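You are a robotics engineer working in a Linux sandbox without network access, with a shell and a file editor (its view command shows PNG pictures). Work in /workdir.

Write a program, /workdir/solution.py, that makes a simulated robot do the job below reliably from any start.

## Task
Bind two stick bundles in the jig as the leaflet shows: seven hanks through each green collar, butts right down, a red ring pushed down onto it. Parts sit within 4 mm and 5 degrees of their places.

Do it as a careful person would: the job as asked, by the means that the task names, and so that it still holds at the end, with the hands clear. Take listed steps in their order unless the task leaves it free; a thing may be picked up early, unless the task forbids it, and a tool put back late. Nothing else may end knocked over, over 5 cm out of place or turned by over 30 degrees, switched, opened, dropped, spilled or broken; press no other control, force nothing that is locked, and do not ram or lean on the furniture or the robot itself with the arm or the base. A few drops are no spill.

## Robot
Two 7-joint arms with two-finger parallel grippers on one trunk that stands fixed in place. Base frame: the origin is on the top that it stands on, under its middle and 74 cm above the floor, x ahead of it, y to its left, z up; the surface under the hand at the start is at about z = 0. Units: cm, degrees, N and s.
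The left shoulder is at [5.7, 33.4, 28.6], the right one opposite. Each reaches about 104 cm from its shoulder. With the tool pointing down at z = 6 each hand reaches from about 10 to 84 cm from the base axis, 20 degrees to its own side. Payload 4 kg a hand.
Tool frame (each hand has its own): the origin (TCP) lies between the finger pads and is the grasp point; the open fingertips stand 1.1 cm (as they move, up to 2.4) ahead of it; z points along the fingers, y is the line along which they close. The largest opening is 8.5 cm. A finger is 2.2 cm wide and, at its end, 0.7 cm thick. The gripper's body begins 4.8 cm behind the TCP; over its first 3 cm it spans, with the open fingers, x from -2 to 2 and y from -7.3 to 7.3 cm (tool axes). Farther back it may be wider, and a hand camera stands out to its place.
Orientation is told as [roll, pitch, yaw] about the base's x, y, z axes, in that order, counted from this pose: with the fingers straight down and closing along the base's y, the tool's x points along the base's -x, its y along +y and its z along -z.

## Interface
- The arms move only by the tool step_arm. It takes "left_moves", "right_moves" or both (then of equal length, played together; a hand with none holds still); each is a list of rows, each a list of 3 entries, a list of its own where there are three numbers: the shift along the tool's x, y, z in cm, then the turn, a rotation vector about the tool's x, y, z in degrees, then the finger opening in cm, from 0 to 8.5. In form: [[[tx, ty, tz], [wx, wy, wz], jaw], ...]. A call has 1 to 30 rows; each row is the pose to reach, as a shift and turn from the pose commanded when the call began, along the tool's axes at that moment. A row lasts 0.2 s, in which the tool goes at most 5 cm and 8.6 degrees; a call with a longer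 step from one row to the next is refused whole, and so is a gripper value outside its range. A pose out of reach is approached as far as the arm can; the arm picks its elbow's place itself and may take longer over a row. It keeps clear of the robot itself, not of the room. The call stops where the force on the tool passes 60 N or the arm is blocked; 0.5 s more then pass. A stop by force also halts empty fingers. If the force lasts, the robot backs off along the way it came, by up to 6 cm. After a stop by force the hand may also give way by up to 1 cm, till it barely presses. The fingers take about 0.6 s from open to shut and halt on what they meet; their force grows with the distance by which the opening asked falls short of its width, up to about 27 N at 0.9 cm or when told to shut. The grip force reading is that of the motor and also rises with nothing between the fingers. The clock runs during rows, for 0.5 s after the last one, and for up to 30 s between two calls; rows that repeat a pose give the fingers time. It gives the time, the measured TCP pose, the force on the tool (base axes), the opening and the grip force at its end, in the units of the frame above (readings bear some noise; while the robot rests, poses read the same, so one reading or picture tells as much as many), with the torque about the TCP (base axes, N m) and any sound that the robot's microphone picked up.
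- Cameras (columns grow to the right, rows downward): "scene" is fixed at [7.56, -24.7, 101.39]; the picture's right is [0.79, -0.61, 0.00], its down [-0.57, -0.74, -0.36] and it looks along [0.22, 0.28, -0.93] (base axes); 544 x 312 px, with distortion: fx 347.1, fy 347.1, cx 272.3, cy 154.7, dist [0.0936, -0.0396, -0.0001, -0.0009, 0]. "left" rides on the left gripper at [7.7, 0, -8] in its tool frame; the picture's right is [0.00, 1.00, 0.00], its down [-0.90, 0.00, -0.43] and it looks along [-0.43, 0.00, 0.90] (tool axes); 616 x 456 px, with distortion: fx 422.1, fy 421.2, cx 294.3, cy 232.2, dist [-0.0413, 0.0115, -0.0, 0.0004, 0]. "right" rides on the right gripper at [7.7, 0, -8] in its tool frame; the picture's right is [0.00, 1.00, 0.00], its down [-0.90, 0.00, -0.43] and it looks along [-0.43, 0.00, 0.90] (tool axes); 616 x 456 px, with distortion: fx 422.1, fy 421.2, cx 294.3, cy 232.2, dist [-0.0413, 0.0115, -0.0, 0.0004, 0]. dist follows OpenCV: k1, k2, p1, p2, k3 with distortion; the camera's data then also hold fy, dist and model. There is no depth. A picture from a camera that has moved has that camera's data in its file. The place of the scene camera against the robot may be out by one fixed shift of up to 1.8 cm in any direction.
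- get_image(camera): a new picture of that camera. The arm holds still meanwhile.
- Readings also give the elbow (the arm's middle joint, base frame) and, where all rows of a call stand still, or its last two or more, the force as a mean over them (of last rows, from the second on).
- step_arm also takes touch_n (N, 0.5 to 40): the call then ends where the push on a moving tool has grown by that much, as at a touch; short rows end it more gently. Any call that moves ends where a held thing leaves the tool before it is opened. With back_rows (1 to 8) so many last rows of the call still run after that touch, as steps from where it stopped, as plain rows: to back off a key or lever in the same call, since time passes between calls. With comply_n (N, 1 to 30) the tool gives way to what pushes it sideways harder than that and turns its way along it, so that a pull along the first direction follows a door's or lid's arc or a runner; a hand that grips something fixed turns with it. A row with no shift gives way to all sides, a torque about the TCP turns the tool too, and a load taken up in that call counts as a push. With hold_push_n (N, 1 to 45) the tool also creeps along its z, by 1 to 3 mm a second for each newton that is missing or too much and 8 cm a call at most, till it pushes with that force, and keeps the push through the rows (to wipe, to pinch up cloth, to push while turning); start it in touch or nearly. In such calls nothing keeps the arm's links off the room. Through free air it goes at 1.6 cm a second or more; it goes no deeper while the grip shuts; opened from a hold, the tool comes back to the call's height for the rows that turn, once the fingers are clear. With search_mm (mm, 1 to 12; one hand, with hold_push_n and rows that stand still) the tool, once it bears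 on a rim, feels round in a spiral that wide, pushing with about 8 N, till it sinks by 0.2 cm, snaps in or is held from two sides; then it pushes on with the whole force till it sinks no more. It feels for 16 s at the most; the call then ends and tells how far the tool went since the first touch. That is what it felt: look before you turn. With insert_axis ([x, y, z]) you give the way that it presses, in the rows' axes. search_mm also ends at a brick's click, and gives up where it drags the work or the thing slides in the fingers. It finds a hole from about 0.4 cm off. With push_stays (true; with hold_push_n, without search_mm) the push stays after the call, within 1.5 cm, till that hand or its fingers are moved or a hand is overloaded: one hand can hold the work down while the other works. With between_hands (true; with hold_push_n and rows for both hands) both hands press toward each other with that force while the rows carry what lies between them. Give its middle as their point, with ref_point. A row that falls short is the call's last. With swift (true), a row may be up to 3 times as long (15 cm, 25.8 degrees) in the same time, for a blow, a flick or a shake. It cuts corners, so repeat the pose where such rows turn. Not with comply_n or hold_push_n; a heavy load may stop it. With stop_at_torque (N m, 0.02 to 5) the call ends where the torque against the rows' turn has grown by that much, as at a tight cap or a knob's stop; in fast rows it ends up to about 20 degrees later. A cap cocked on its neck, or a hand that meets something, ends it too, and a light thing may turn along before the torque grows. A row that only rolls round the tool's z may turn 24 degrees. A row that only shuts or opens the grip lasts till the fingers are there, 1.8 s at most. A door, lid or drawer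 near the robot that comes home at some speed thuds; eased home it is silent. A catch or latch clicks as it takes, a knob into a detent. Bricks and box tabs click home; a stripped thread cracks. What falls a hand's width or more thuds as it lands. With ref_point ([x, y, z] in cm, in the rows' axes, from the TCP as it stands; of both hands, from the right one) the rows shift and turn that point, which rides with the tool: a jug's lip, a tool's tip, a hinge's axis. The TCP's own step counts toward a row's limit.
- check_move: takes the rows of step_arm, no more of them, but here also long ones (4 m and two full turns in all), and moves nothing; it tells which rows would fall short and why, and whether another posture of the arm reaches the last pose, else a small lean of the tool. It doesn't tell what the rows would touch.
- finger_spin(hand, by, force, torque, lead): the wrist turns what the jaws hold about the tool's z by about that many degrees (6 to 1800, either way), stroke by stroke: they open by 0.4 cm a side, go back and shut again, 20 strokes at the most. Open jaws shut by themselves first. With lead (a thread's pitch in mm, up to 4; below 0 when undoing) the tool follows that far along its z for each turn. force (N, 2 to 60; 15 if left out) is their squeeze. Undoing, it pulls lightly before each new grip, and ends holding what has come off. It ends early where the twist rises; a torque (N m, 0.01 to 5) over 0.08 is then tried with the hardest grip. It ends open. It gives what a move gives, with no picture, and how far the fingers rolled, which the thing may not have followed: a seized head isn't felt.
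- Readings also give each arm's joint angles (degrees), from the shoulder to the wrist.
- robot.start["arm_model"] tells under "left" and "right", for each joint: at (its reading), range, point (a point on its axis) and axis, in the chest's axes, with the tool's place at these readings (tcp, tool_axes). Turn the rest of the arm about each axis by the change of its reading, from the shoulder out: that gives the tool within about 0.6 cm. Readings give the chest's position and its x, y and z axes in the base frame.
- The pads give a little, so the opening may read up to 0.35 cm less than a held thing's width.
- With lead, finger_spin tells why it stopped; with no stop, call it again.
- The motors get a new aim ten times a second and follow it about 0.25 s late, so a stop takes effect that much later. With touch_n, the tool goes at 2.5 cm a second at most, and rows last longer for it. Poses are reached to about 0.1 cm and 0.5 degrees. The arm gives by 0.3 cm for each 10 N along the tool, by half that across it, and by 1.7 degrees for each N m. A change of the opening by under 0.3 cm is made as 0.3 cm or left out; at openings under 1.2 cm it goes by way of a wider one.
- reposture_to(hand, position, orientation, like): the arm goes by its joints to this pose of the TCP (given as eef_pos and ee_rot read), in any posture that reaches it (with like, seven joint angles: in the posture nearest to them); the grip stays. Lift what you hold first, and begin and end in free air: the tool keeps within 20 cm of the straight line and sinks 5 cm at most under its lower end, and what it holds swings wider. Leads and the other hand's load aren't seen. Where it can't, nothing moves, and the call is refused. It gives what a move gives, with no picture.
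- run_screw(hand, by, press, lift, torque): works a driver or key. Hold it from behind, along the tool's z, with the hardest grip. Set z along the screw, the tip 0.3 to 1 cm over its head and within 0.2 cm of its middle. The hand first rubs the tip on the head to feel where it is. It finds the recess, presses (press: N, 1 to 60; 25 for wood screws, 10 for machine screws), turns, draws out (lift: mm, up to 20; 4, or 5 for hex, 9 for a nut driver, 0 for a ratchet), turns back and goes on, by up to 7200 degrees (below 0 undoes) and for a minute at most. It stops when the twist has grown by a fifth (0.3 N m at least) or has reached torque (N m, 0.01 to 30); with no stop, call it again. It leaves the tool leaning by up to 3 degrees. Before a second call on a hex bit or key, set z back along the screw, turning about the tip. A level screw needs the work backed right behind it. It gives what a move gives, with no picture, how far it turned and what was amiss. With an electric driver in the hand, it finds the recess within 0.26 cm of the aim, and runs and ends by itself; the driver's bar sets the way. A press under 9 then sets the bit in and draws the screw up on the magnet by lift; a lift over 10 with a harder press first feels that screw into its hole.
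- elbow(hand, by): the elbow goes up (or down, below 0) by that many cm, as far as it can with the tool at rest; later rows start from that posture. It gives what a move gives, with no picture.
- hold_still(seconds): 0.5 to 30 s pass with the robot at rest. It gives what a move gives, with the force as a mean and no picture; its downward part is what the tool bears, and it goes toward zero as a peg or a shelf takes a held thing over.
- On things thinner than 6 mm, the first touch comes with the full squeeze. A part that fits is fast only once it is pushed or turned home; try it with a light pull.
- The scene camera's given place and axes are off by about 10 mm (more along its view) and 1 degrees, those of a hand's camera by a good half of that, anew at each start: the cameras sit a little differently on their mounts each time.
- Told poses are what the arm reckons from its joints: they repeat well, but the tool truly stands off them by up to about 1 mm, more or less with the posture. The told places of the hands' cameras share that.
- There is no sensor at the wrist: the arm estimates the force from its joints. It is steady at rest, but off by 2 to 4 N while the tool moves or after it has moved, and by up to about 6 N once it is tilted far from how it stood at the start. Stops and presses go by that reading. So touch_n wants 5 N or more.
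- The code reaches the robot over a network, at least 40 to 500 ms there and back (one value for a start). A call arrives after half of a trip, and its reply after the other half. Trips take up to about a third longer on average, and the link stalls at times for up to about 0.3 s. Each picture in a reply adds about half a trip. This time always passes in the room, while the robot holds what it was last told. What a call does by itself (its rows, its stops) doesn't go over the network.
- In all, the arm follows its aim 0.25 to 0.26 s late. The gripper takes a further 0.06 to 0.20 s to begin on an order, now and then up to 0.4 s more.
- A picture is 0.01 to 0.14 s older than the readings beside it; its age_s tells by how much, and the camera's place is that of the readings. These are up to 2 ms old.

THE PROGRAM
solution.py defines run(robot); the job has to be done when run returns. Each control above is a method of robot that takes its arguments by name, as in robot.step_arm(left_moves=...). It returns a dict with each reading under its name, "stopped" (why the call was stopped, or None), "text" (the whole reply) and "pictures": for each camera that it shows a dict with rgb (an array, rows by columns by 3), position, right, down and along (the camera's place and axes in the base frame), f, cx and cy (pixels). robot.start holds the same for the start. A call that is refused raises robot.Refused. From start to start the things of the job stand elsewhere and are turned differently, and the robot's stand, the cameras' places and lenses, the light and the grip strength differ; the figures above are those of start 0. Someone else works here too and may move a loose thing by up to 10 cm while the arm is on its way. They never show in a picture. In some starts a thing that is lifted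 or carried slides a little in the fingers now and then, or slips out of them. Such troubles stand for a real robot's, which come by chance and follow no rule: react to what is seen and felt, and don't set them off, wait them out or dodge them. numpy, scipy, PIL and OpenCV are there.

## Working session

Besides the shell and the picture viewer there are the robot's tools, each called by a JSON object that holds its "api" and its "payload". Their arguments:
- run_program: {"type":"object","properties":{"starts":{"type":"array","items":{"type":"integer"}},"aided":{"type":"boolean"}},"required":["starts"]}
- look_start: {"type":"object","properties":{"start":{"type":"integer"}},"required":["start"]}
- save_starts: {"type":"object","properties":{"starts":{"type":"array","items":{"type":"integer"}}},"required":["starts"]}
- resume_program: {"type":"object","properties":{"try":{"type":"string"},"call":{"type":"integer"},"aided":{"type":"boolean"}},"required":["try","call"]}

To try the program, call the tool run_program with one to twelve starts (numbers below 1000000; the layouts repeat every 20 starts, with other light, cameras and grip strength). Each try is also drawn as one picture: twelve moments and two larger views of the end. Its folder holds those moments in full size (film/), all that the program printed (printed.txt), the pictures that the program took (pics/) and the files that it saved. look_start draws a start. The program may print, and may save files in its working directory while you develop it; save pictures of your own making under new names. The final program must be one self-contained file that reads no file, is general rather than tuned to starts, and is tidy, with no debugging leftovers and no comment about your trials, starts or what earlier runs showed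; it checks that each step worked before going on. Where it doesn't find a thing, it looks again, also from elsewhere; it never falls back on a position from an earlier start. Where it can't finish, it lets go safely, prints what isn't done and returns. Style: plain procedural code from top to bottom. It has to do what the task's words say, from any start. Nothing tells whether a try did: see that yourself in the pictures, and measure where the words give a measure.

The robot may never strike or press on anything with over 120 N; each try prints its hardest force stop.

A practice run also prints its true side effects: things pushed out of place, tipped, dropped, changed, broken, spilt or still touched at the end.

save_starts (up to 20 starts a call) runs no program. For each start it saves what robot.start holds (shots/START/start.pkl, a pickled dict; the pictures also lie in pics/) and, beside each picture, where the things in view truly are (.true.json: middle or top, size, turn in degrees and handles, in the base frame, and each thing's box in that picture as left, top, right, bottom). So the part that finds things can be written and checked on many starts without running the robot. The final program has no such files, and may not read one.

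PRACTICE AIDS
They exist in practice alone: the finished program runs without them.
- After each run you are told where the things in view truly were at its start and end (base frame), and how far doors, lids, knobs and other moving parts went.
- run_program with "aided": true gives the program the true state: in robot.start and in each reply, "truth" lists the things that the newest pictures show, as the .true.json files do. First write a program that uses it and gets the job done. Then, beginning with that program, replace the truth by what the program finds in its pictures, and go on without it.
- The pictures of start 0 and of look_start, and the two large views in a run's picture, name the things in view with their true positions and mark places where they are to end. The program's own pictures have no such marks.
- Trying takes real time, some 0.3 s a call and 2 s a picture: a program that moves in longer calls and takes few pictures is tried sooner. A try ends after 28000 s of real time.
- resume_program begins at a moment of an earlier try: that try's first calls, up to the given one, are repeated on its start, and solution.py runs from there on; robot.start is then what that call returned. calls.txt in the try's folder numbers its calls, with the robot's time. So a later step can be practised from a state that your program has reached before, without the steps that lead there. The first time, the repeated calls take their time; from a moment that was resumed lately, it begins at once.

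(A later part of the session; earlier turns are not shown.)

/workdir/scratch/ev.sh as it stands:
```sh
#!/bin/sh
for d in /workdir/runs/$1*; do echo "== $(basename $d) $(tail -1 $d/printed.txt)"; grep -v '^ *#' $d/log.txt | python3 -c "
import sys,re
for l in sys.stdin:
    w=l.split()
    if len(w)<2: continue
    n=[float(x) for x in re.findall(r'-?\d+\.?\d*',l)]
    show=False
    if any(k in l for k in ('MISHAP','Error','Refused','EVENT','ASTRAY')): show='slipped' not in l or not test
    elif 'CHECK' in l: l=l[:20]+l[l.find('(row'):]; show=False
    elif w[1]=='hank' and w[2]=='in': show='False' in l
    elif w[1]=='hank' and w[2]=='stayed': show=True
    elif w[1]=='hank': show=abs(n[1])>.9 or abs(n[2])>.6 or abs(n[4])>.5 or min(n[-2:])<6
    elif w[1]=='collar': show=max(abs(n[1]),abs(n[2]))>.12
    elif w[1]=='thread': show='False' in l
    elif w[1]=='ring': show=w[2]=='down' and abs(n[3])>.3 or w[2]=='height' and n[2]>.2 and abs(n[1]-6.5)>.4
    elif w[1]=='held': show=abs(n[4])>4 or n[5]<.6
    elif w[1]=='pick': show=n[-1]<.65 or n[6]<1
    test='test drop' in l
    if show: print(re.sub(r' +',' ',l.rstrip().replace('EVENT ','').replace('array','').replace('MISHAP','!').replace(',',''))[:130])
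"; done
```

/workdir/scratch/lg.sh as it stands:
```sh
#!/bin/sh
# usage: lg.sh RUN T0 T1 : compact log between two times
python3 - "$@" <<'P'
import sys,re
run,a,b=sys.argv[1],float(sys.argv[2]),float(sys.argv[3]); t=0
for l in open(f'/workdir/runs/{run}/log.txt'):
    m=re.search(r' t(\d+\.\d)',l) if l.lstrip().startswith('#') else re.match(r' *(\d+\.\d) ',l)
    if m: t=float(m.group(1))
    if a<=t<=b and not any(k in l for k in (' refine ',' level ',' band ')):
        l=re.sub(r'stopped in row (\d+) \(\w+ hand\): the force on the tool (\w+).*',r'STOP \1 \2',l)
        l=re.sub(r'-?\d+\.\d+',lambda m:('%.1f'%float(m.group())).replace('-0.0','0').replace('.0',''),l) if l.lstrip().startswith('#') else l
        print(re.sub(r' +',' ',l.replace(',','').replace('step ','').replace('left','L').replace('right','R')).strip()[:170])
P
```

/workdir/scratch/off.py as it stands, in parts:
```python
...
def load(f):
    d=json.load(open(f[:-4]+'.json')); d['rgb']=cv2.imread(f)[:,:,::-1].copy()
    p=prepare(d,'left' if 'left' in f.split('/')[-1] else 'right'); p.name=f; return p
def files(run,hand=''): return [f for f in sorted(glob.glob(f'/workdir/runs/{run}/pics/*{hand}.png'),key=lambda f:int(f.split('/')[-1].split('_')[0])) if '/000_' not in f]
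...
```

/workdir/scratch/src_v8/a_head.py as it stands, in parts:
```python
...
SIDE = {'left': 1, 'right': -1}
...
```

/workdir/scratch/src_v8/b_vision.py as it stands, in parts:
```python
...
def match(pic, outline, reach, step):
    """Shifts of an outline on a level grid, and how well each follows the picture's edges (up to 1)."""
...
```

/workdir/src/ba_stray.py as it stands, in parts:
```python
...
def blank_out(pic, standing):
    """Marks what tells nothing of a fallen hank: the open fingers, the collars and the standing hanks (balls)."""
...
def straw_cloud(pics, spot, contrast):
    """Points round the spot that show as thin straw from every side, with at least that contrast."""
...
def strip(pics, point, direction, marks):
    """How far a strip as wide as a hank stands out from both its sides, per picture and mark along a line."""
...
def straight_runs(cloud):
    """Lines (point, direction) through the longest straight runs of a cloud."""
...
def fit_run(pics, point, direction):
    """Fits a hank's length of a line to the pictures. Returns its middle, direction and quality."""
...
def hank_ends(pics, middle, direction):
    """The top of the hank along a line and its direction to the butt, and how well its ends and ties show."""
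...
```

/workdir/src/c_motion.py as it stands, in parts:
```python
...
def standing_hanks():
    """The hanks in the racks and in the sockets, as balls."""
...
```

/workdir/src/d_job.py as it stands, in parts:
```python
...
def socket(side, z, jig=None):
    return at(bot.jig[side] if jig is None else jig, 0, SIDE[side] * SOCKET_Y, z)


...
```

```bash
cd /workdir && sh scratch/ev.sh 065 | cut -c1-125
```

```text
== 065_start280 Both bundles are bound.
 305.8 lean right 1 180 5.28
 307.0 ! add_hank right test lean
 385.0 found (([ 29.39 -15.58 24.89]) ([-0.2 -0.02 -0.98]))
 537.6 lean right 3 239.2 5.73
 539.0 ! add_hank right test lean
 616.1 found None
 724.4 found None
 755.8 hank in right 270 [ 0.13 -0.04 23.88] [0.09 0. 6.72] False [-1.7 -0.2 1.2]
 759.2 hank [-0.97 -0.26 0.02 0.04] [ 0.03 -0. 0. ] [10.5 14.25 17.06]
 768.2 hank in right 270 [-0.97 0.04 24.14] [0.01 0.08 6.44] False [0.5 0.0 1.2]
 771.7 hank [-2.37 -0.09 0.02 -0.08] [-0.01 0. -0. ] [11.48 11.15 14.97]
 781.1 hank in right 270 [-2.37 -0.08 24.31] [0.03 0.11 6.15] False [-1.7 1.2 1.1]
 784.6 hank [-2.67 -0.97 0.04 -0.06] [-0.19 0.01 -0.01] [22.07 0.43 11.35]
 786.3 hank [-4.15 0.16 0.02 -0.06] [-0.08 0.01 -0. ] [11.86 8.72 8.31]
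 796.6 hank in right 270 [-4.15 -0.06 24.56] [0.05 0.03 5.65] False [-1.2 1.9 1.4]
 800.1 hank [-3.44 0.29 0.04 -0.16] [ 0.28 -0.01 0. ] [18.59 2.81 1.02]
 801.8 hank [-4.84 -0.05 -0.06 -0.02] [ 0.04 -0.42 0. ] [3.14 8.58 9.7 ]
 812.1 hank in right 270 [-4.84 -0.02 24.35] [0.08 0.06 5.74] False [-1.5 0.4 2.4]
 815.6 hank [-3.19 1.36 0. -0.2 ] [-0.52 0. -0. ] [22.42 4.66 6.53]
 903.3 found (([ 35.39 -13.71 18.75]) ([-0.58 -0.36 -0.73]))
 918.5 ! add_hank right stopped in row 10 (right hand): the arm was blocked (hand on something outside); the commanded pose i
 926.1 ASTRAY right 10.78
1001.6 found (([ 7.93 -27.89 0.85]) ([ 0.77 -0.63 0. ]))
1047.6 ! add_hank right the fingers met the hank as it was handed over
1053.8 ASTRAY right 1.0
1101.2 found (([ 3.94 -11.33 0.46]) ([ 0.6 -0.8 0.02]))
1164.9 hank [-0.11 0.04 -0.24 -0.12] [ 0.02 -0. 0. ] [16.69 9.15 2.14]
1174.6 hank in right 150 [-0.13 -0.14 24.42] [-0.01 0.02 5.71] False [0.0 -1.5 0.1]
1177.3 hank [ 0. -0.24 -0.16 -0.28] [-0.12 0.01 -0.01] [18.65 9.48 4.58]
1185.1 hank in right 150 [ 0. -0.28 24.16] [-0. 0.04 5.98] False [0.2 0.9 0.8]
1187.8 hank [ 0.16 -0.7 -0.18 -0.38] [-0.14 0.01 -0.01] [15.34 8.62 3.03]
1195.0 hank in right 150 [ 0.16 -0.38 23.7 ] [-0.04 -0. 6.43] False [-2.0 0.6 1.3]
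1197.7 hank [ 0.14 -0.13 -0.14 -0.36] [-0.04 0. -0. ] [14.94 9.12 4.82]
1205.4 hank in right 150 [ 0.14 -0.36 24.27] [-0. 0.08 5.87] False [-1.5 0.8 2.2]
1208.1 hank [ 0.27 -0.14 -0.12 -0.36] [-0.07 0.01 -0. ] [13.12 6.29 3.34]
1216.0 hank in right 150 [ 0.27 -0.36 24.26] [0.03 0.03 5.85] False [-2.8 0.8 -0.3]
1218.7 hank [ 0.34 -0.12 -0.16 -0.4 ] [-0.02 0. -0. ] [15.39 8.11 4.5 ]
1255.6 hank [ 0.13 -0.67 0.02 -0.04] [ 0.07 -0.01 0. ] [19.78 22.46 18.82]
1296.0 hank [-0.39 1.72 0.1 0.1 ] [-0.2 0.01 -0.01] [36.67 23.27 20.68]
1420.7 lean left 4 185.53 5.71
1422.2 ! add_hank left test lean
1511.1 found None
1631.9 found (([31.52 -3.94 24.04]) ([-0.29 0.08 -0.95]))
2044.3 ! fit_ring right the ring is no longer where it was
2168.1 held ring [-0.88 0.02 1.63] 4.32 0.99
== 065_start281 Both bundles are bound.
 112.1 ! seat_collar right the collar is no longer where it was
 325.0 lean right 1 175.32 5.51
 326.2 ! add_hank right test lean
 373.6 found (([ 47.06 -12.77 0.96]) ([-0.99 -0.16 -0. ]))
 480.5 lean right 2 201.4 5.69
 481.6 ! add_hank right test lean
 537.6 found (([15.95 14.73 0.74]) ([ 0.04 -1. -0.01]))
 830.0 lean left 2 293.97 4.95
 831.2 ! add_hank left test lean
 910.9 found (([32.17 1.59 17.41]) ([ 0.36 0.63 -0.69]))
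1021.5 lean left 3 180 5.0
1022.5 ! add_hank left test lean
1103.4 found (([34.43 7.83 24.92]) ([-0.19 0.01 -0.98]))
1219.5 lean left 4 180 5.38
1220.8 ! add_hank left test lean
1283.6 found (([47.87 17.34 0.88]) ([-1. -0.07 -0.01]))
1549.3 held ring [-0.98 -0.11 1.67] 4.3 0.92
== 065_start282 Both bundles are bound.
 280.5 hank [-0.2 1.32 0. -0.22] [ 0.02 -0. 0. ] [20.72 19.46 21.55]
 287.7 lean right 1 180 5.46
 288.9 ! add_hank right test lean
 365.0 found (([34.31 -5.58 24.84]) ([-0.2 -0.02 -0.98]))
 590.1 lean right 5 295.78 5.75
 591.4 ! add_hank right test lean
 667.2 found (([35.41 -6.84 26.66]) ([ 0.04 -0.13 -0.99]))
 781.3 lean right 6 35.2 5.1
 782.6 ! add_hank right test lean
 860.9 found (([35.97 -4.74 26.35]) ([ 0.1 0.05 -0.99]))
 966.9 hank [-0.07 1.42 0.08 0.18] [-0.06 0.01 -0. ] [27.4 27.85 37.93]
1013.7 lean left 2 223.97 5.4
1014.9 ! add_hank left test lean
1074.3 found (([41.79 -1.59 2.21]) ([-0.84 0.55 -0. ]))
1132.1 ! add_hank left the part slipped out of the fingers
1185.0 found (([43.75 14.87 0.86]) ([-0.99 0.15 0.01]))
1291.3 lean left 3 180 5.04
1292.4 ! add_hank left test lean
1369.6 found (([34. 7.59 25.1 ]) ([-0.19 0.02 -0.98]))
1438.5 hank [-0.14 0.64 0.16 -0.1 ] [-0.02 0. -0. ] [31.41 26.51 35.55]
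1485.2 lean left 4 246.05 5.31
1486.4 ! add_hank left test lean
1563.9 found (([ 6.09 -8.28 0.37]) ([-0.13 0.99 0.01]))
1580.3 ! add_hank left the part slipped out of the fingers
1662.1 found (([ 6.43 -7.84 0.75]) ([-0.17 0.99 -0.01]))
1679.3 ! add_hank left the part slipped out of the fingers
1745.0 found (([ 7.33 -7.21 0.89]) ([-0.21 0.98 -0. ]))
1885.7 lean left 6 193.75 5.51
1887.0 ! add_hank left test lean
1963.0 found (([33.86 7.83 25.01]) ([-0.18 0.06 -0.98]))
== 065_start283 Both bundles are bound.
 424.6 lean right 5 132.76 5.36
 425.9 ! add_hank right test lean
 511.6 found (([ 41.09 -18.72 5.51]) ([-0.69 0.7 -0.18]))
 672.7 lean left 1 180 5.96
 674.0 ! add_hank left test lean
 730.2 found (([45.53 0.18 1.82]) ([-1. -0.02 -0. ]))
 845.4 lean left 2 118.81 5.93
 846.8 ! add_hank left test lean
 931.3 found (([22.68 28.65 0.84]) ([-0.58 -0.81 -0. ]))
1073.3 lean left 4 180 4.76
1074.8 ! add_hank left test lean
1158.7 found None
1273.0 found None
1307.4 hank in left 150 [-0.09 0.08 24.53] [-0.03 -0.07 6.1 ] False [-0.3 -1.1 2.2]
1310.2 hank [ 1.28 -0.05 0.26 0.08] [ 0.04 -0. 0. ] [29.6 19.28 15.08]
1319.1 hank in left 150 [ 1.28 0.08 24.35] [ 0.02 -0.04 6.23] False [0.1 -1.6 3.1]
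1321.9 hank [ 2.85 -0.36 0.28 -0.04] [ 0.11 -0.01 0.01] [18.93 23.27 19.52]
1330.7 hank in left 150 [ 2.85 -0.04 24.04] [-0.01 0.07 6.35] False [0.6 -2.0 2.8]
1333.5 hank [ 4.71 -0.6 0.36 -0.1 ] [ 0.28 -0.01 0. ] [ 9.8 25.41 21.11]
1342.3 hank in left 150 [ 4.71 -0.1 23.8 ] [ 0.03 -0.02 6.3 ] False [-0.3 -0.5 3.2]
1345.1 hank [ 1.94 2.91 0.3 -0.2 ] [ 0.39 -0.01 0. ] [15.63 1.05 18.92]
1347.1 hank [ 2.47 2.4 0.3 -0.18] [-0.22 0.01 -0.01] [17.06 1.36 19.13]
1349.0 hank [-1.29 0.7 0.26 -0.2 ] [ 0.08 -0.01 0. ] [ 2.15 19.54 1.36]
1350.8 ! add_hank left the hank could not be made out in the fingers
1503.6 found (([36.82 5.35 23.46]) ([-0.31 0.19 -0.93]))
1882.5 found (([47.12 55.43 4. ]) ([-0.56 -0.82 -0.05]))
1951.0 ASTRAY right 1.01
2092.1 pick ring [39.71 20.85 4.8 ] [0. 0. 1.] [ 0. -0.1 0. ] 0.57
2294.5 held ring [-0.68 -0.02 1.63] 5.56 0.99
```

```bash
cd /workdir && grep -v '^ *#' runs/065_start280/log.txt | awk '$1>=538 && $1<=1300' | grep "runs\|ends\|MISH\|way\|hank in\|stayed" | sed 's/  */ /g' | cut -c1-170; sh scratch/lg.sh 065_start280 1218 1262 | grep -v pic | cut -c1-90
```

```text
 539.0 MISHAP add_hank right test lean
 563.3 runs [ 28.9 -18.2 11. ] [0.18 0.21 0.96] 0.23 [ 28.9 -18.4 11.2] [0.18 0.18 0.97] 0.23
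 580.4 runs [ 29. -17.6 11. ] [0.21 0.3 0.93] 0.18 [ 53.1 -21.8 10. ] [-0.5 0.18 0.85] 0.20 [ 29.6 -17.3 13. ] [0.22 0.26 0.94] 0.19
 650.2 hank in right 90 [ 0.11 -0.06 24.25] [-0.02 -0.07 4.58] True [-0.8, -0.6, 0.3]
 671.6 runs [ 29. -18.2 11.1] [0.19 0.21 0.96] 0.23 [ 29. -18.2 11. ] [0.19 0.21 0.96] 0.23
 688.6 runs [ 29.3 -17.4 11.4] [0.22 0.29 0.93] 0.19 [ 53.4 -22.2 10.1] [-0.46 0.09 0.88] 0.24 [ 29.1 -18.2 11.3] [0.19 0.2 0.96] 0.20
 755.8 hank in right 270 [ 0.13 -0.04 23.88] [0.09 0. 6.72] False [-1.7, -0.2, 1.2]
 768.2 hank in right 270 [-0.97 0.04 24.14] [0.01 0.08 6.44] False [0.5, 0.0, 1.2]
 781.1 hank in right 270 [-2.37 -0.08 24.31] [0.03 0.11 6.15] False [-1.7, 1.2, 1.1]
 796.6 hank in right 270 [-4.15 -0.06 24.56] [0.05 0.03 5.65] False [-1.2, 1.9, 1.4]
 812.1 hank in right 270 [-4.84 -0.02 24.35] [0.08 0.06 5.74] False [-1.5, 0.4, 2.4]
 829.5 hank in right 270 [-3.19 -0.2 25.76] [ 0.08 -0.04 2.96] True [-1.5, 1.1, 2.7]
 850.2 runs [ 28. -18.2 9.8] [0.58 0.35 0.74] 0.52 [ 30.1 -19.6 10.1] [0.04 0.44 0.9 ] 0.34 [ 28. -18.2 9.6] [0.58 0.36 0.73] 0.53
 850.2 ends 0.2 1.58 0.78
 867.3 runs [ 28. -18.3 9.5] [0.58 0.36 0.73] 0.53 [ 30.1 -19.6 10.6] [0.04 0.43 0.9 ] 0.41 [ 27.8 -18.3 9.3] [0.58 0.36 0.73] 0.53 [ 30.3 -19.1 10.7] [0.06 0.47 0.88] 0.
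 867.3 ends 0.45 1.49 0.94
 903.3 way right 83 4 44.0 [ 35.1 -13.89 18.38 0. 38.59 -20.97] 3.85
 918.5 MISHAP add_hank right stopped in row 10 (right hand): the arm was blocked (hand on something outside); the commanded pose is now the measured one
 948.7 runs [ 17.8 -36.1 0.7] [ 0.77 -0.64 -0.01] 0.53 [ 16.8 -29.9 8.7] [0.48 0.16 0.86] 0.28 [ 17.5 -35.8 0.8] [ 0.78 -0.63 0.01] 0.54 [ 17.7 -36. 0.7] [ 0.77 -0.63 -0.
 948.7 ends 0.15 2.38 1.36
 967.5 runs [ 17.7 -35.9 0.9] [ 0.77 -0.63 0. ] 0.85 [ 50.4 -46.3 1. ] [ 0.89 -0.45 -0. ] 0.56 [ 17.7 -35.9 0.9] [ 0.77 -0.63 0. ] 0.85 [ 17.6 -35.8 0.9] [ 0.77 -0.63 0. 
 967.5 ends -0.15 2.41 1.44
1001.6 way right 17 4 44.0 [ 23.72 -40.79 2.8 -219.26 -14.94 0. ] 9.94
1047.6 MISHAP add_hank right the fingers met the hank as it was handed over
1083.5 runs [ 11.5 -21.4 0.7] [ 0.6 -0.8 0.02] 0.89 [ 11.4 -21.2 0.7] [ 0.6 -0.8 0.03] 0.88 [ 11.5 -21.4 0.7] [ 0.6 -0.8 0.02] 0.89 [ 11.5 -21.4 0.7] [ 0.6 -0.8 0.02] 0.8
1083.5 ends -0.1 2.66 1.76
1101.2 way left 45 4 44.0 [ 11.21 -20.98 2.81 126.99 16.19 0. ] 2.11
1174.6 hank in right 150 [-0.13 -0.14 24.42] [-0.01 0.02 5.71] False [0.0, -1.5, 0.1]
1185.1 hank in right 150 [ 0. -0.28 24.16] [-0. 0.04 5.98] False [0.2, 0.9, 0.8]
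1195.0 hank in right 150 [ 0.16 -0.38 23.7 ] [-0.04 -0. 6.43] False [-2.0, 0.6, 1.3]
1205.4 hank in right 150 [ 0.14 -0.36 24.27] [-0. 0.08 5.87] False [-1.5, 0.8, 2.2]
1216.0 hank in right 150 [ 0.27 -0.36 24.26] [0.03 0.03 5.85] False [-2.8, 0.8, -0.3]
1227.7 hank in right 150 [ 0.34 -0.4 24.28] [-0.14 0.03 4.47] True [-2.0, -1.0, 0.4]
1264.0 hank in right 210 [ 0.13 -0.04 23.73] [-0.01 -0.05 5.04] True [-2.5, 1.4, -0.1]
#529 R t1218.7 [22.1 -16.2 33] [0.1 -0.1 -89.7] F[-0.3 0.1 0] w1 q[ 20 -11 -21 111 -4 79 5
1218.7 hank [ 0.34 -0.12 -0.16 -0.4 ] [-0.02 0. -0. ] [15.39 8.11 4.5 ]
#531 R t1221.6 [28.8 -15.8 32.9] [0 -0.1 -89.8] F[-0.3 0.6 -0.5] w1 q[ 18 -3 -18 105 -1 78
#532 R t1227.7 [28.7 -15.8 28.8] [-0.2 -0.1 -89.8] F[-2 -1 0.4] w1 q[ 18 -1 -18 111 0 70 5
1227.7 hank in R 150 [ 0.34 -0.4 24.28] [-0.14 0.03 4.47] True [-2.0 -1.0 0.4]
#533 R t1229 [28.7 -15.8 28.8] [-0.2 -0.1 -89.8] F[-1.3 -1.3 0] w2.2 q[ 18 -1 -18 111 0 70
#534 R t1230.4 [28.7 -15.8 28.8] [-0.2 -0.1 -89.8] F[-1.3 -1.3 0] w0 q[ 18 -1 -18 111 0 70
#535 R t1231.5 [28.7 -15.8 31.1] [0 0 -89.7] F[0.4 -0.5 -0.2] w0 q[ 18 -2 -18 108 -1 74 54
# state 535 add_hank ('R')
#536 R t1233 [28.7 -15.8 31] [-0.1 0 -89.7] F[0.5 -0.5 -0.2] w4.2 q[ 18 -2 -18 108 -1 74 5
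#537 R t1236.6 [37.1 -42.7 29.9] [-0.1 -0.1 -179.6] F[0 0 0.6] w4.2 q[ -9 4 9 104 -1 72 19
#538 R t1239.4 [37.1 -42.7 25.2] [0 -0.2 -179.5] F[-1 1.3 0.5] w4.2 q[-10 6 9 111 -1 63 19
#539 R t1240.7 [37.1 -42.7 25.2] [0 -0.1 -179.5] F[-1 1.3 0.5] w1.4 q[-10 6 9 111 -1 63 19
#540 R t1242.1 [37.1 -42.7 25.2] [0 -0.1 -179.5] F[-1 1.3 0.5] w4.2 q[-10 6 9 111 -1 63 19
#541 R t1245.8 [37.1 -42.7 29.9] [0 -0.1 -89.6] F[0 0.1 0.1] w4.2 q[-13 4 5 104 0 72 108] 
#542 R t1248.6 [37.1 -42.7 25.2] [-0.1 -0.1 -89.7] F[0.4 -0.3 0.7] w4.2 q[-13 6 5 111 0 63
#543 R t1250.1 [37.1 -42.7 25.2] [-0.1 -0.1 -89.7] F[0.4 -0.3 0.8] w1 q[-13 6 5 111 0 63 1
#544 R t1251.9 [37.1 -42.6 33.1] [0 -0.1 -89.7] F[-0.7 -1.7 -0.5] w1 q[-13 2 5 100 0 78 10
#545 R t1255.6 [22 -16.2 33] [0 -0.1 -89.7] F[-1.4 -1.3 -0.2] w1 q[ -1 -13 -36 110 -8 80 5
1255.6 hank [ 0.13 -0.67 0.02 -0.04] [ 0.07 -0.01 0. ] [19.78 22.46 18.82]
#547 R t1258.5 [28.6 -16.8 32.3] [0 -0.1 -89.7] F[-1.2 0 -0.6] w1 q[ -2 -4 -35 106 -2 77 5
```

```bash
cd /workdir && cat scratch/mkcases.py; echo ----; cat scratch/cases.py; echo ----; sed -n '/^def fit_hank/,/^def /p' src/b_vision.py | head -60; nproc
```

```text
import sys; sys.path.insert(0,'/workdir/scratch')
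from cases import *
import warnings; warnings.simplefilter('ignore')
out=[];cache={}
for run,ns,v in cases():
    if run not in cache:
        shots=pickle.load(open(f'/workdir/runs/{run}/shots.pkl','rb')); fs=files(run); pos=np.array([json.load(open(f[:-4]+'.json'))['position'] for f in fs]); cache={run:(shots,fs,pos)}
    shots,fs,pos=cache[run]; names=[]
    for n in ns:
        i=[s['n'] for s in shots].index(n); s=shots[i]
        ok=[j for j in range(len(fs)) if s['camera'] in fs[j].split('/')[-1] and np.allclose(pos[j],s['position'],atol=.02)]
        names.append(fs[min(ok,key=lambda j:abs(j-i))])
    if not v: top,down=np.array([35.8,-30.75,25.8]),np.array([1.2,.9,-25])/25.05
    else: top,down=np.array(v[:3]),np.array(v[3:6])
    out.append(dict(run=run,n=ns[0],names=names,state=s['state'],top=top,down=down/np.linalg.norm(down)))
pickle.dump(out,open('/workdir/scratch/cases.pkl','wb'))
----
import sys; sys.path.insert(0,'/workdir/scratch')
from off import *
import os
def cases():
    out=[]
    for f in sorted(glob.glob('/workdir/runs/0*/log.txt')):
        run=f.split('/')[-2]
        if not os.path.exists(f'/workdir/runs/{run}/shots.pkl'): continue
        ns=[];k=0
        for l in open(f):
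            m=re.match(r' *#(\d+) pic',l)
            if m: ns.append(int(m.group(1)))
            elif 'MISHAP' in l or '# state' in l or ' hank ' in l: ns=[]
            elif 'EVENT found' in l:
                v=[float(x) for x in re.findall(r'-?\d+\.\d*',l.split('found')[1])]
                if len(ns)>=5 and k<3: out.append((run,ns[:9],v)); k+=1
                ns=[]
    return out
if __name__=='__main__':
    c=cases(); print(len(c)); print(' '.join(f"{r}:{n[0]}:{len(n)}{'' if v else '!'}" for r,n,v in c))
----
def fit_hank(pic, grip, axes, length):
    """Measures a hank that hangs from the grip point along the z of axes, about length long.

    Returns its butt, the direction from top to butt, and how clearly both ties showed.
    """
    eye = (camera(pic)[0] - grip) @ axes

    def seen(image, x, y, z):
        return sample(image, project(pic, grip + np.stack(np.broadcast_arrays(x, y, z), -1) @ axes.T))

    # Sideways: the straight strip that stands out best.
    zs, ys = np.arange(5, length - 1, 0.4), np.arange(-3.5, 3.51, 0.025)
    strip = 0
    for image in (pic.yellow, -0.3 * pic.log[..., 2]):
        slope = np.clip(gaussian_filter1d(seen(image, 0, ys, zs[:, None]), 2.5, order=1), -0.03, 0.03)
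        strip = strip + np.roll(slope, 23, 1) - np.roll(slope, -23, 1)
    y_top, y_butt = np.meshgrid(np.arange(-0.5, 0.51, 0.02), np.arange(-2.8, 2.81, 0.02))
    line = y_top[..., None] + (y_butt - y_top)[..., None] * zs / length
    score = map_coordinates(strip, [np.indices(line.shape)[2], (line - ys[0]) / 0.025], order=1).mean(-1)
    y_top, y_butt = y_top.flat[score.argmax()], y_butt.flat[score.argmax()]

    # Lengthways: the white ties and the butt, by the angle under which the camera sees them.
    rays = np.arange(1, 40, 0.02)
    slant = np.tan(np.radians(rays))[:, None]
    depth = np.minimum((eye[0] - HANK_R) / slant, length - eye[2])
    round_ = np.radians(np.linspace(-50, 50, 13))
    front = (eye[0] - depth * slant + HANK_R * (np.cos(round_) - 1),
             y_top + (y_butt - y_top) * (eye[2] + depth) / length + HANK_R * np.sin(round_), eye[2] + depth)
    straw = seen(pic.yellow, *front).mean(1)
    tie = peaks(gaussian_filter1d(straw - 0.5 * seen(pic.log[..., 2], *front).mean(1), 9, order=2))
    butt = peaks(gaussian_filter1d(straw, 12, order=1))

    def marks(x_butt, slide):
        levels = [length + slide - height for height in (0.75, *TIES)]
        return [np.degrees(np.arctan2(eye[0] - HANK_R - x_butt * z / (length + slide), z - eye[2])) for z in levels]

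    grid = np.meshgrid(np.arange(-5, 5, 0.04), np.arange(-1.5, 2.9, 0.05))
    score = sum(weight * np.arcsinh(np.interp(mark, rays, profile) / 2)
                for mark, profile, weight in zip(marks(*grid), (butt, tie, tie), (0.7, 1, 1)))
    score -= 0.15 * sum(np.log1p((values / 0.3) ** 2) for values in grid)
    guess = [values.flat[score.argmax()] for values in grid]
    found = [np.where(abs(rays - mark) < 0.3, profile, -np.inf).argmax()
             for mark, profile in zip(marks(*guess), (butt, tie, tie))]
    x_butt, slide = least_squares(lambda v: (marks(*v) - rays[found]) / [0.15, 0.04, 0.06], guess, loss='cauchy').x
    down = axes @ [x_butt, y_butt - y_top, length + slide]
    note('hank', np.array([x_butt, slide, y_top, y_butt]), marks(x_butt, slide) - rays[found], np.array([butt[found[0]], *tie[found[1:]]]))
    return grip + axes @ [x_butt, y_butt, length + slide], down / np.linalg.norm(down), tie[found[1:]].min()
2
```

```bash
cd /workdir && cat > scratch/cases2.py <<'E'
import sys,os,warnings; sys.path.insert(0,'/workdir/scratch')
from off import *
warnings.simplefilter('ignore')
def gather(pattern):
    out=[]
    for f in sorted(glob.glob(f'/workdir/runs/{pattern}/log.txt')):
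        run=f.split('/')[-2]
        if not os.path.exists(f'/workdir/runs/{run}/shots.pkl'): continue
        sets=[];ns=[]
        for l in open(f):
            m=re.match(r' *#(\d+) pic',l)
            if m: ns.append(int(m.group(1)))
            elif 'MISHAP' in l or '# state' in l or ' hank ' in l or ' repo ' in l and not sets: ns=[] if 'repo' not in l else ns
            elif 'EVENT found' in l:
                if len(ns)>=5: sets.append(ns[:9])
                ns=[]
        if not sets: continue
        shots=pickle.load(open(f'/workdir/runs/{run}/shots.pkl','rb')); fs=files(run); pos=np.array([json.load(open(f[:-4]+'.json'))['position'] for f in fs])
        for ns in sets[:9]:
            names=[];mids=[]
            for n in ns:
                i=[s['n'] for s in shots].index(n); s=shots[i]
                ok=[j for j in range(len(fs)) if s['camera'] in fs[j].split('/')[-1] and np.allclose(pos[j],s['position'],atol=.02)]
                names.append(fs[min(ok,key=lambda j:abs(j-i))])
                mids+=[tuple(t['middle']) for t in s['truth'] or [] if 'hank' in str(t.get('name',t))and 'middle' in t]
            out.append(dict(run=run,n=ns[0],names=names,state=s['state'],mids=np.array(sorted(set(mids)))))
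    return out
if __name__=='__main__':
    c=gather('0[4-6]*'); print(len(c)); pickle.dump(c,open('/workdir/scratch/cases2.pkl','wb'))
    from collections import Counter; print(Counter(x['run'][:3] for x in c), sum(len(x['mids'])==0 for x in c))
E
python3 scratch/cases2.py; python3 - <<'E'
import pickle
s=pickle.load(open('/workdir/runs/065_start280/shots.pkl','rb'))[-20]
print(len(s['truth']), s['truth'][0])
E
```

```text
71
Counter({'065': 29, '049': 12, '058': 7, '052': 5, '041': 4, '061': 4, '055': 3, '053': 2, '056': 2, '064': 2, '057': 1}) 71
16 {'name': 'palm stick hank', 'centre': [28.2, -1.3, 13.7], 'size': [1.2, 1.2, 25.0], 'yaw': -90.0, 'tilt': 0, 'foot_top_z': [1.2, 26.2]}
```

```bash
cd /workdir && sed -i "s/mids+=\[tuple(t\['middle'\]) for t in s\['truth'\] or \[\] if 'hank' in str(t.get('name',t))and 'middle' in t\]/mids+=[(*t['centre'],t.get('tilt',0)) for t in s['truth'] or [] if 'hank' in t['name']]/; s/0\[4-6\]\*/0[3-6]*/" scratch/cases2.py && python3 scratch/cases2.py && cat > scratch/runs2.py <<'E'
import sys; sys.path.insert(0,'/workdir/scratch')
from cases2 import *
import off
off.note=lambda *a:None
cv2.setNumThreads(1)
part=int(sys.argv[1]); out=[]
half=np.arange(-12,12.1,0.5)
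for c in pickle.load(open('/workdir/scratch/cases2.pkl','rb'))[::-1][part::2]:
    d=pickle.loads(c['state']); vars(bot).update(d)
    if 'strays' not in d or not any(d['strays'].values()): continue
    spot=[s for v in d['strays'].values() for s in v][-1]
    pics=[load(f) for f in c['names']]
    for p in pics: blank_out(p,standing_hanks())
    for k in sorted({5,len(pics)}):
        runs=[]
        for faint in (0.14,0.07):
            for line in straight_runs(straw_cloud(pics[:k],spot,faint)):
                m,dr,q=fit_run(pics[:k],*line)
                if q<0.1: continue
                shown=np.tanh(strip(pics[:k],m,dr,half)/0.15).clip(0)
                runs.append(dict(m=m,d=dr,q=q,sum=shown.sum(0).filled(0),count=shown.count(0),ends=hank_ends(pics[:k],m,dr)))
        out.append(dict(c,k=k,runs=runs,standing=standing_hanks(),sockets=[socket(s,0) for s in SIDE]))
    pickle.dump(out,open(f'/workdir/scratch/runs2_{part}.pkl','wb'))
E
(OMP_NUM_THREADS=1 python3 scratch/runs2.py 0 > scratch/r0.txt 2>&1 & OMP_NUM_THREADS=1 python3 scratch/runs2.py 1 > scratch/r1.txt 2>&1; wait); tail -3 scratch/r0.txt scratch/r1.txt
```

```text
74
Counter({'065': 29, '049': 12, '058': 7, '052': 5, '041': 4, '061': 4, '055': 3, '031': 2, '053': 2, '056': 2, '064': 2, '038': 1, '057': 1}) 24tail: option used in invalid context -- 3
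```

```bash
cd /workdir && cat scratch/r0.txt scratch/r1.txt | tail -n 4; cat > scratch/t13.py <<'E'
import pickle,numpy as np
np.set_printoptions(precision=1,suppress=True)
cs=sum((pickle.load(open(f'/workdir/scratch/runs2_{i}.pkl','rb')) for i in (0,1)),[])
rows=[]
for c in cs:
    if not len(c['mids']): continue
    strays=[m for m in c['mids'] if m[3]>5 or abs(m[2]-13.5)>0.45]
    seen=[]
    for r in sorted(c['runs'],key=lambda r:-r['q']):
        top,down,marks=r['ends']; mid=top+12.5*down
        if any(np.linalg.norm(mid-s)<1.5 for s in seen): continue
        seen.append(mid)
        err=min([np.linalg.norm(mid-m[:3]) for m in strays],default=99)
        per=(r['sum']-1.5).clip(0)/(np.maximum(r['count'],3)-1.5)
        vis=(r['count']>=3).sum()
        qn=per.sum()/max(vis,20)
        low=per[:16] if r['d'][2]>0 else per[-16:]
        butt=top+25*down
        rows.append((err,r['q'],qn,low.mean(),marks,c['run'][:3]+c['run'][-3:],c['n'],c['k'],vis,mid,down[2],min(np.linalg.norm((butt-s)[:2]) for s in c['sockets']),butt[2]))
def show(r): print(f"{r[5]} {r[6]}/{r[7]} err{r[0]:.1f} q{r[1]:.2f} qn{r[2]:.2f} low{r[3]:.2f} ends{r[4]:.2f} vis{r[8]} {r[9]} dz{r[10]:.2f} r{r[11]:.1f} bz{r[12]:.1f}")
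print(len(cs),'true',sum(r[0]<2 for r in rows))
print('TRUE weak'); [show(r) for r in rows if r[0]<2 and (r[1]<0.33 or r[4]<1.0)]
print('FALSE strong'); [show(r) for r in rows if r[0]>=2 and (r[2]>0.24 or r[3]>0.3) and r[4]>0.4 and -2<r[12]<9]
E
python3 scratch/t13.py
```

```text
114 true 68
TRUE weak
065283 510/5 err1.2 q0.24 qn0.45 low0.70 ends0.54 vis26 [32.5  6.5 12.9] dz-0.96 r5.2 bz0.9
065283 510/9 err1.1 q0.30 qn0.33 low0.77 ends0.51 vis44 [32.4  6.5 12.8] dz-0.96 r5.1 bz0.8
065282 567/5 err0.7 q0.27 qn0.49 low0.61 ends1.06 vis27 [31.7  7.8 13. ] dz-0.98 r4.9 bz0.7
065282 291/5 err1.0 q0.16 qn0.27 low0.49 ends0.61 vis29 [35.8 -8.5 14.5] dz-0.99 r4.4 bz2.1
065282 291/9 err0.9 q0.25 qn0.43 low0.71 ends1.29 vis29 [35.9 -8.5 14.3] dz-0.99 r4.3 bz1.9
065280 627/5 err0.8 q0.27 qn0.47 low0.71 ends0.64 vis28 [27.8 -2.2 12.8] dz-0.97 r4.9 bz0.7
065280 627/9 err0.6 q0.33 qn0.51 low0.78 ends0.66 vis31 [27.8 -2.4 12.7] dz-0.97 r4.9 bz0.6
065280 305/5 err0.4 q0.23 qn0.40 low0.64 ends0.74 vis28 [ 29.5 -17.6  13.7] dz-0.96 r4.8 bz1.7
065280 305/9 err0.5 q0.20 qn0.33 low0.56 ends0.69 vis29 [ 29.5 -17.7  13.6] dz-0.96 r4.8 bz1.6
065280 167/5 err0.2 q0.30 qn0.42 low0.65 ends1.22 vis35 [ 26.9 -15.9  12.6] dz-0.98 r5.1 bz0.3
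065283 464/5 err1.2 q0.24 qn0.45 low0.72 ends0.63 vis26 [32.5  6.5 12.8] dz-0.96 r5.1 bz0.9
065283 464/9 err1.1 q0.29 qn0.33 low0.77 ends0.50 vis43 [32.5  6.5 12.8] dz-0.96 r5.1 bz0.8
065282 367/5 err0.4 q0.24 qn0.39 low0.66 ends1.28 vis30 [37.4 -4.3 13.7] dz-0.99 r4.8 bz1.2
065282 167/5 err0.3 q0.27 qn0.42 low0.65 ends1.15 vis32 [31.9 -5.8 12.7] dz-0.98 r5.1 bz0.4
065281 479/5 err0.5 q0.33 qn0.58 low0.75 ends0.99 vis28 [32.   7.9 12.9] dz-0.98 r5.0 bz0.6
065280 676/5 err0.4 q0.23 qn0.44 low0.70 ends0.74 vis26 [27.8 -2.6 12.5] dz-0.97 r4.9 bz0.4
065280 676/9 err0.3 q0.27 qn0.48 low0.70 ends1.10 vis27 [27.9 -2.9 12.1] dz-0.95 r5.1 bz0.2
065280 381/5 err0.6 q0.34 qn0.70 low0.60 ends0.76 vis24 [ 30.1 -18.8  11.8] dz-0.90 r8.1 bz0.5
065280 381/9 err0.8 q0.41 qn0.67 low0.77 ends0.76 vis30 [ 30.1 -18.9  12. ] dz-0.90 r8.0 bz0.7
065280 259/5 err0.5 q0.23 qn0.42 low0.63 ends0.70 vis27 [ 29.4 -17.6  13.7] dz-0.96 r4.8 bz1.7
065280 259/9 err0.3 q0.19 qn0.38 low0.52 ends1.01 vis25 [ 29.6 -17.3  13.1] dz-0.94 r5.2 bz1.4
FALSE strong
065281 403/9 err13.0 q0.29 qn0.32 low0.28 ends0.52 vis44 [37.   6.5 21.5] dz-1.00 r2.7 bz9.0
065281 193/5 err29.1 q0.13 qn0.15 low0.39 ends0.45 vis42 [50.8  4.9 14.7] dz-0.87 r22.4 bz3.9
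061261 349/5 err99.0 q0.75 qn0.75 low0.77 ends1.61 vis49 [41.5 29.8 13.4] dz-1.00 r22.8 bz0.9
058253 272/5 err99.0 q0.67 qn0.67 low0.64 ends1.37 vis49 [36.8 16.7 13.5] dz-1.00 r19.2 bz1.0
058253 272/9 err99.0 q0.75 qn0.75 low0.72 ends1.39 vis49 [36.8 16.7 13.4] dz-1.00 r19.2 bz0.9
065283 584/5 err11.3 q0.19 qn0.19 low0.53 ends0.47 vis49 [39.8 40.7 13.8] dz-0.95 r31.6 bz1.9
065280 472/5 err9.8 q0.20 qn0.40 low0.12 ends0.95 vis25 [ 41.7 -41.8   1.8] dz-0.13 r38.9 bz0.2
061264 173/5 err99.0 q0.45 qn0.58 low0.31 ends1.17 vis38 [ 41.8 -27.4  13.3] dz-1.00 r18.2 bz0.8
061264 173/9 err99.0 q0.59 qn0.59 low0.47 ends1.06 vis49 [ 41.8 -27.4  13.3] dz-1.00 r18.2 bz0.8
058259 185/5 err99.0 q0.46 qn0.46 low0.42 ends1.15 vis49 [ 42.5 -17.7  13.3] dz-1.00 r13.8 bz0.8
058259 185/9 err99.0 q0.54 qn0.54 low0.50 ends1.14 vis49 [ 42.5 -17.8  13.3] dz-1.00 r13.8 bz0.8
058252 248/5 err99.0 q0.73 qn0.73 low0.75 ends1.00 vis49 [37.3 19.6 13.4] dz-1.00 r18.2 bz0.9
058252 248/5 err99.0 q0.11 qn0.11 low0.32 ends0.53 vis49 [45.9 15.1  1.5] dz0.02 r28.6 bz1.8
058252 248/9 err99.0 q0.76 qn0.76 low0.77 ends1.31 vis49 [37.4 19.6 13.4] dz-1.00 r18.1 bz0.9
058252 248/9 err99.0 q0.14 qn0.14 low0.36 ends0.54 vis48 [46.6 16.9  2.9] dz-0.15 r17.7 bz1.0
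052223 189/5 err99.0 q0.22 qn0.29 low0.09 ends1.03 vis37 [ 42.2 -23.2  13.2] dz-1.00 r18.1 bz0.7
052223 189/9 err99.0 q0.34 qn0.38 low0.42 ends1.18 vis44 [ 42.1 -23.2  13.2] dz-1.00 r18.2 bz0.8
```

```bash
cd /workdir && sh scratch/lg.sh 065_start280 903 927 | grep -v pic | cut -c1-135; echo; sh scratch/lg.sh 065_start280 1001 1062 | grep -v pic | cut -c1-135; ls runs/065_start280/film | tr '\n' ' '
```

```text
#407 repo R t903.3 [38 -42.1 44] [0.1 0 -90.2] F[-1 1 0] w8.5 q[-17 3 -1 79 0 98 106] e[ 8 -34 71]
903.3 EVENT found (array([ 35.39 -13.71 18.75]) array([-0.58 -0.36 -0.73]))
903.3 way R 83 4 44.0 [ 35.1 -13.89 18.38 0. 38.59 -20.97] 3.85
#409 R t905.7 [38 -42 44] [0 0 -90.1] F[-1 1 -0.1] w3 q[-17 3 -1 79 0 98 106] e[ 8 -34 71]
#410 R t910.7 [38 -12.1 22] [-20.9 38.7 0.2] F[1.3 -2.6 1] w3 q[ 22 49 -23 66 10 110 143] e[ 36 -22 56]
#411 R t914.2 [35.1 -13.9 18.4] [-20.9 38.6 0.2] F[-1 -2.1 -0.1] w3 q[ 20 48 -24 78 10 101 142] e[ 35 -23 57]
#412 R t915.7 [35.1 -13.9 18.4] [-20.7 38.6 0.2] F[-1.1 -1.2 0.1] w1.1 q[ 20 48 -24 78 10 100 142] e[ 35 -23 57]
#413 R t918.5 [29.5 -17.1 28.6] [-5.1 9.5 0] F[1.7 1.1 2.8] w1 q[ 8 8 -28 104 2 80 143] e[ 12 -33 70] stopped in row 10 (R hand): the a
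918.5 MISHAP add_hank R stopped in row 10 (R hand): the arm was blocked (hand on something outside); the commanded pose is now the meas
#414 L t919.5 [38 42 44] [0 0.1 89.8] F[-1.7 -1.8 -0.7] w4 q[-17 3 -1 79 0 98 106] e[ 8 34 71]
#415 repo L t920.7 [38 42 44] [0 0.1 89.9] F[-1.7 -1.6 -0.7] w4 q[-17 3 -1 79 0 98 106] e[ 8 34 71]
#416 R t926.1 [36.2 -13 35.9] [-14.7 29 2.7] F[-0.5 -3 -1.3] w1 q[ 23 32 -18 64 4 117 146] e[ 26 -25 64]
926.1 ASTRAY R 10.78

#447 repo R t1001.6 [38 -42.1 44] [0 0 -90] F[-1 -0.1 -0.6] w8.5 q[-18 3 -3 79 0 98 106] e[ 8 -34 71]
1001.6 EVENT found (array([ 7.93 -27.89 0.85]) array([ 0.77 -0.63 0. ]))
1001.6 way R 17 4 44.0 [ 23.72 -40.79 2.8 -219.26 -14.94 0. ] 9.94
#449 R t1004.1 [38 -42 44] [0 0 -90] F[-1 -0.1 -0.6] w3 q[-18 3 -3 79 0 98 106] e[ 8 -34 71]
#450 R t1010.4 [24.7 -41.6 7.6] [0.1 -15.2 140.5] F[0.1 1.3 0.8] w3 q[-26 24 3 135 -6 36 -4] e[ 21 -41 67]
#451 R t1013.8 [23.7 -40.8 2.8] [0.1 -15 140.6] F[-1.5 1.6 0.9] w3 q[-28 33 1 139 -9 23 -2] e[ 26 -44 64]
#452 R t1015.3 [23.7 -40.8 2.8] [0.1 -15 140.6] F[-1.7 1.6 1.5] w1.2 q[-28 33 1 139 -9 23 -2] e[ 26 -44 64]
#453 R t1017.8 [27.8 -40.8 8.8] [0.1 -15 140.6] F[-1.2 0 0] w1.2 q[-23 24 3 130 -7 41 -8] e[ 22 -40 67]
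#454 R t1020.3 [27.7 -40.8 32.1] [0.1 -15 140.5] F[-1.4 1 -0.8] w1.2 q[-21 0 4 105 -4 89 -14] e[ 6 -34 71]
#455 R t1027 [28 -15.8 34] [-0.1 -60.2 90.2] F[-3 4 4.4] w1.2 q[ -7 1 17 132 -53 86 -42] e[ 7 -34 71]
#456 L t1028.2 [38 42 44] [0 0.1 89.8] F[-1.2 -0.2 -0.4] w6.5 q[-17 3 -1 79 0 98 106] e[ 8 34 71]
#457 L t1033.2 [28 3.2 50.5] [45.2 0 179.7] F[-0.6 0.8 -0.3] w6.5 q[ -7 -11 -20 96 -48 85 -12] e[-2 32 70]
#458 L t1036.1 [28.1 0.9 48] [44.6 0.2 -179.9] F[-1.4 1.3 1.2] w6.6 q[ -6 -10 -24 99 -47 78 -13] e[-2 33 70] STOP 10 changed
#459 L t1038.8 [28 18 41.9] [0.2 -0.1 180] F[-0.8 -0.1 1.1] w6.5 q[ -4 -7 -32 91 -4 95 -28] e[ 1 33 70]
#460 L t1039.8 [28 17.9 42] [0.2 0 180] F[-1 -0.2 1] w6.5 q[ -4 -7 -32 91 -4 95 -28] e[ 1 33 70]
#461 repo L t1047.6 [38 42 44] [-0.1 0.1 90.1] F[-1.6 -1.4 -0.2] w6.5 q[-20 3 -4 79 0 98 106] e[ 8 34 71]
1047.6 MISHAP add_hank R the fingers met the hank as it was handed over
#462 L t1048.7 [38 42 44] [-0.1 0 90.1] F[-1.6 -1.5 -0.1] w6.5 q[-20 3 -4 79 0 98 106] e[ 8 34 71]
#463 repo L t1049.8 [38 42 44] [-0.1 0.1 90.1] F[-1.6 -1.6 0] w6.5 q[-20 3 -4 79 0 98 106] e[ 8 34 71]
#464 R t1053.8 [23.8 -41.1 34.1] [0 -14.7 139.8] F[-0.1 1.6 0.6] w1.2 q[ -9 -6 18 107 -2 92 -13] e[ 2 -33 71]
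1053.8 ASTRAY R 1.0
#465 R t1054.9 [23.8 -40.9 34] [-0.2 -14.6 140.7] F[1.6 1.1 1.9] w1.2 q[ -9 -6 18 108 -2 92 -13] e[ 2 -33 70]
#466 R t1056.6 [23.6 -40.9 19] [0.3 -15.1 141.6] F[0 0.2 -1.1] w0 q[-11 6 19 128 -4 62 -6] e[ 10 -34 70] stopped in row 5 (R hand): the
#467 R t1058.6 [23.7 -40.9 36.8] [0.3 -14.9 141.6] F[-0.8 0.1 1.4] w0 q[ -8 -6 17 103 -1 98 -13] e[ 2 -33 70]
00_0s.png 01_48s.png 02_100s.png 03_196s.png 04_315s.png 05_533s.png 06_764s.png 07_999s.png 08_1237s.png 09_1530s.png 10_1900s.png 11_2227s.png 
```

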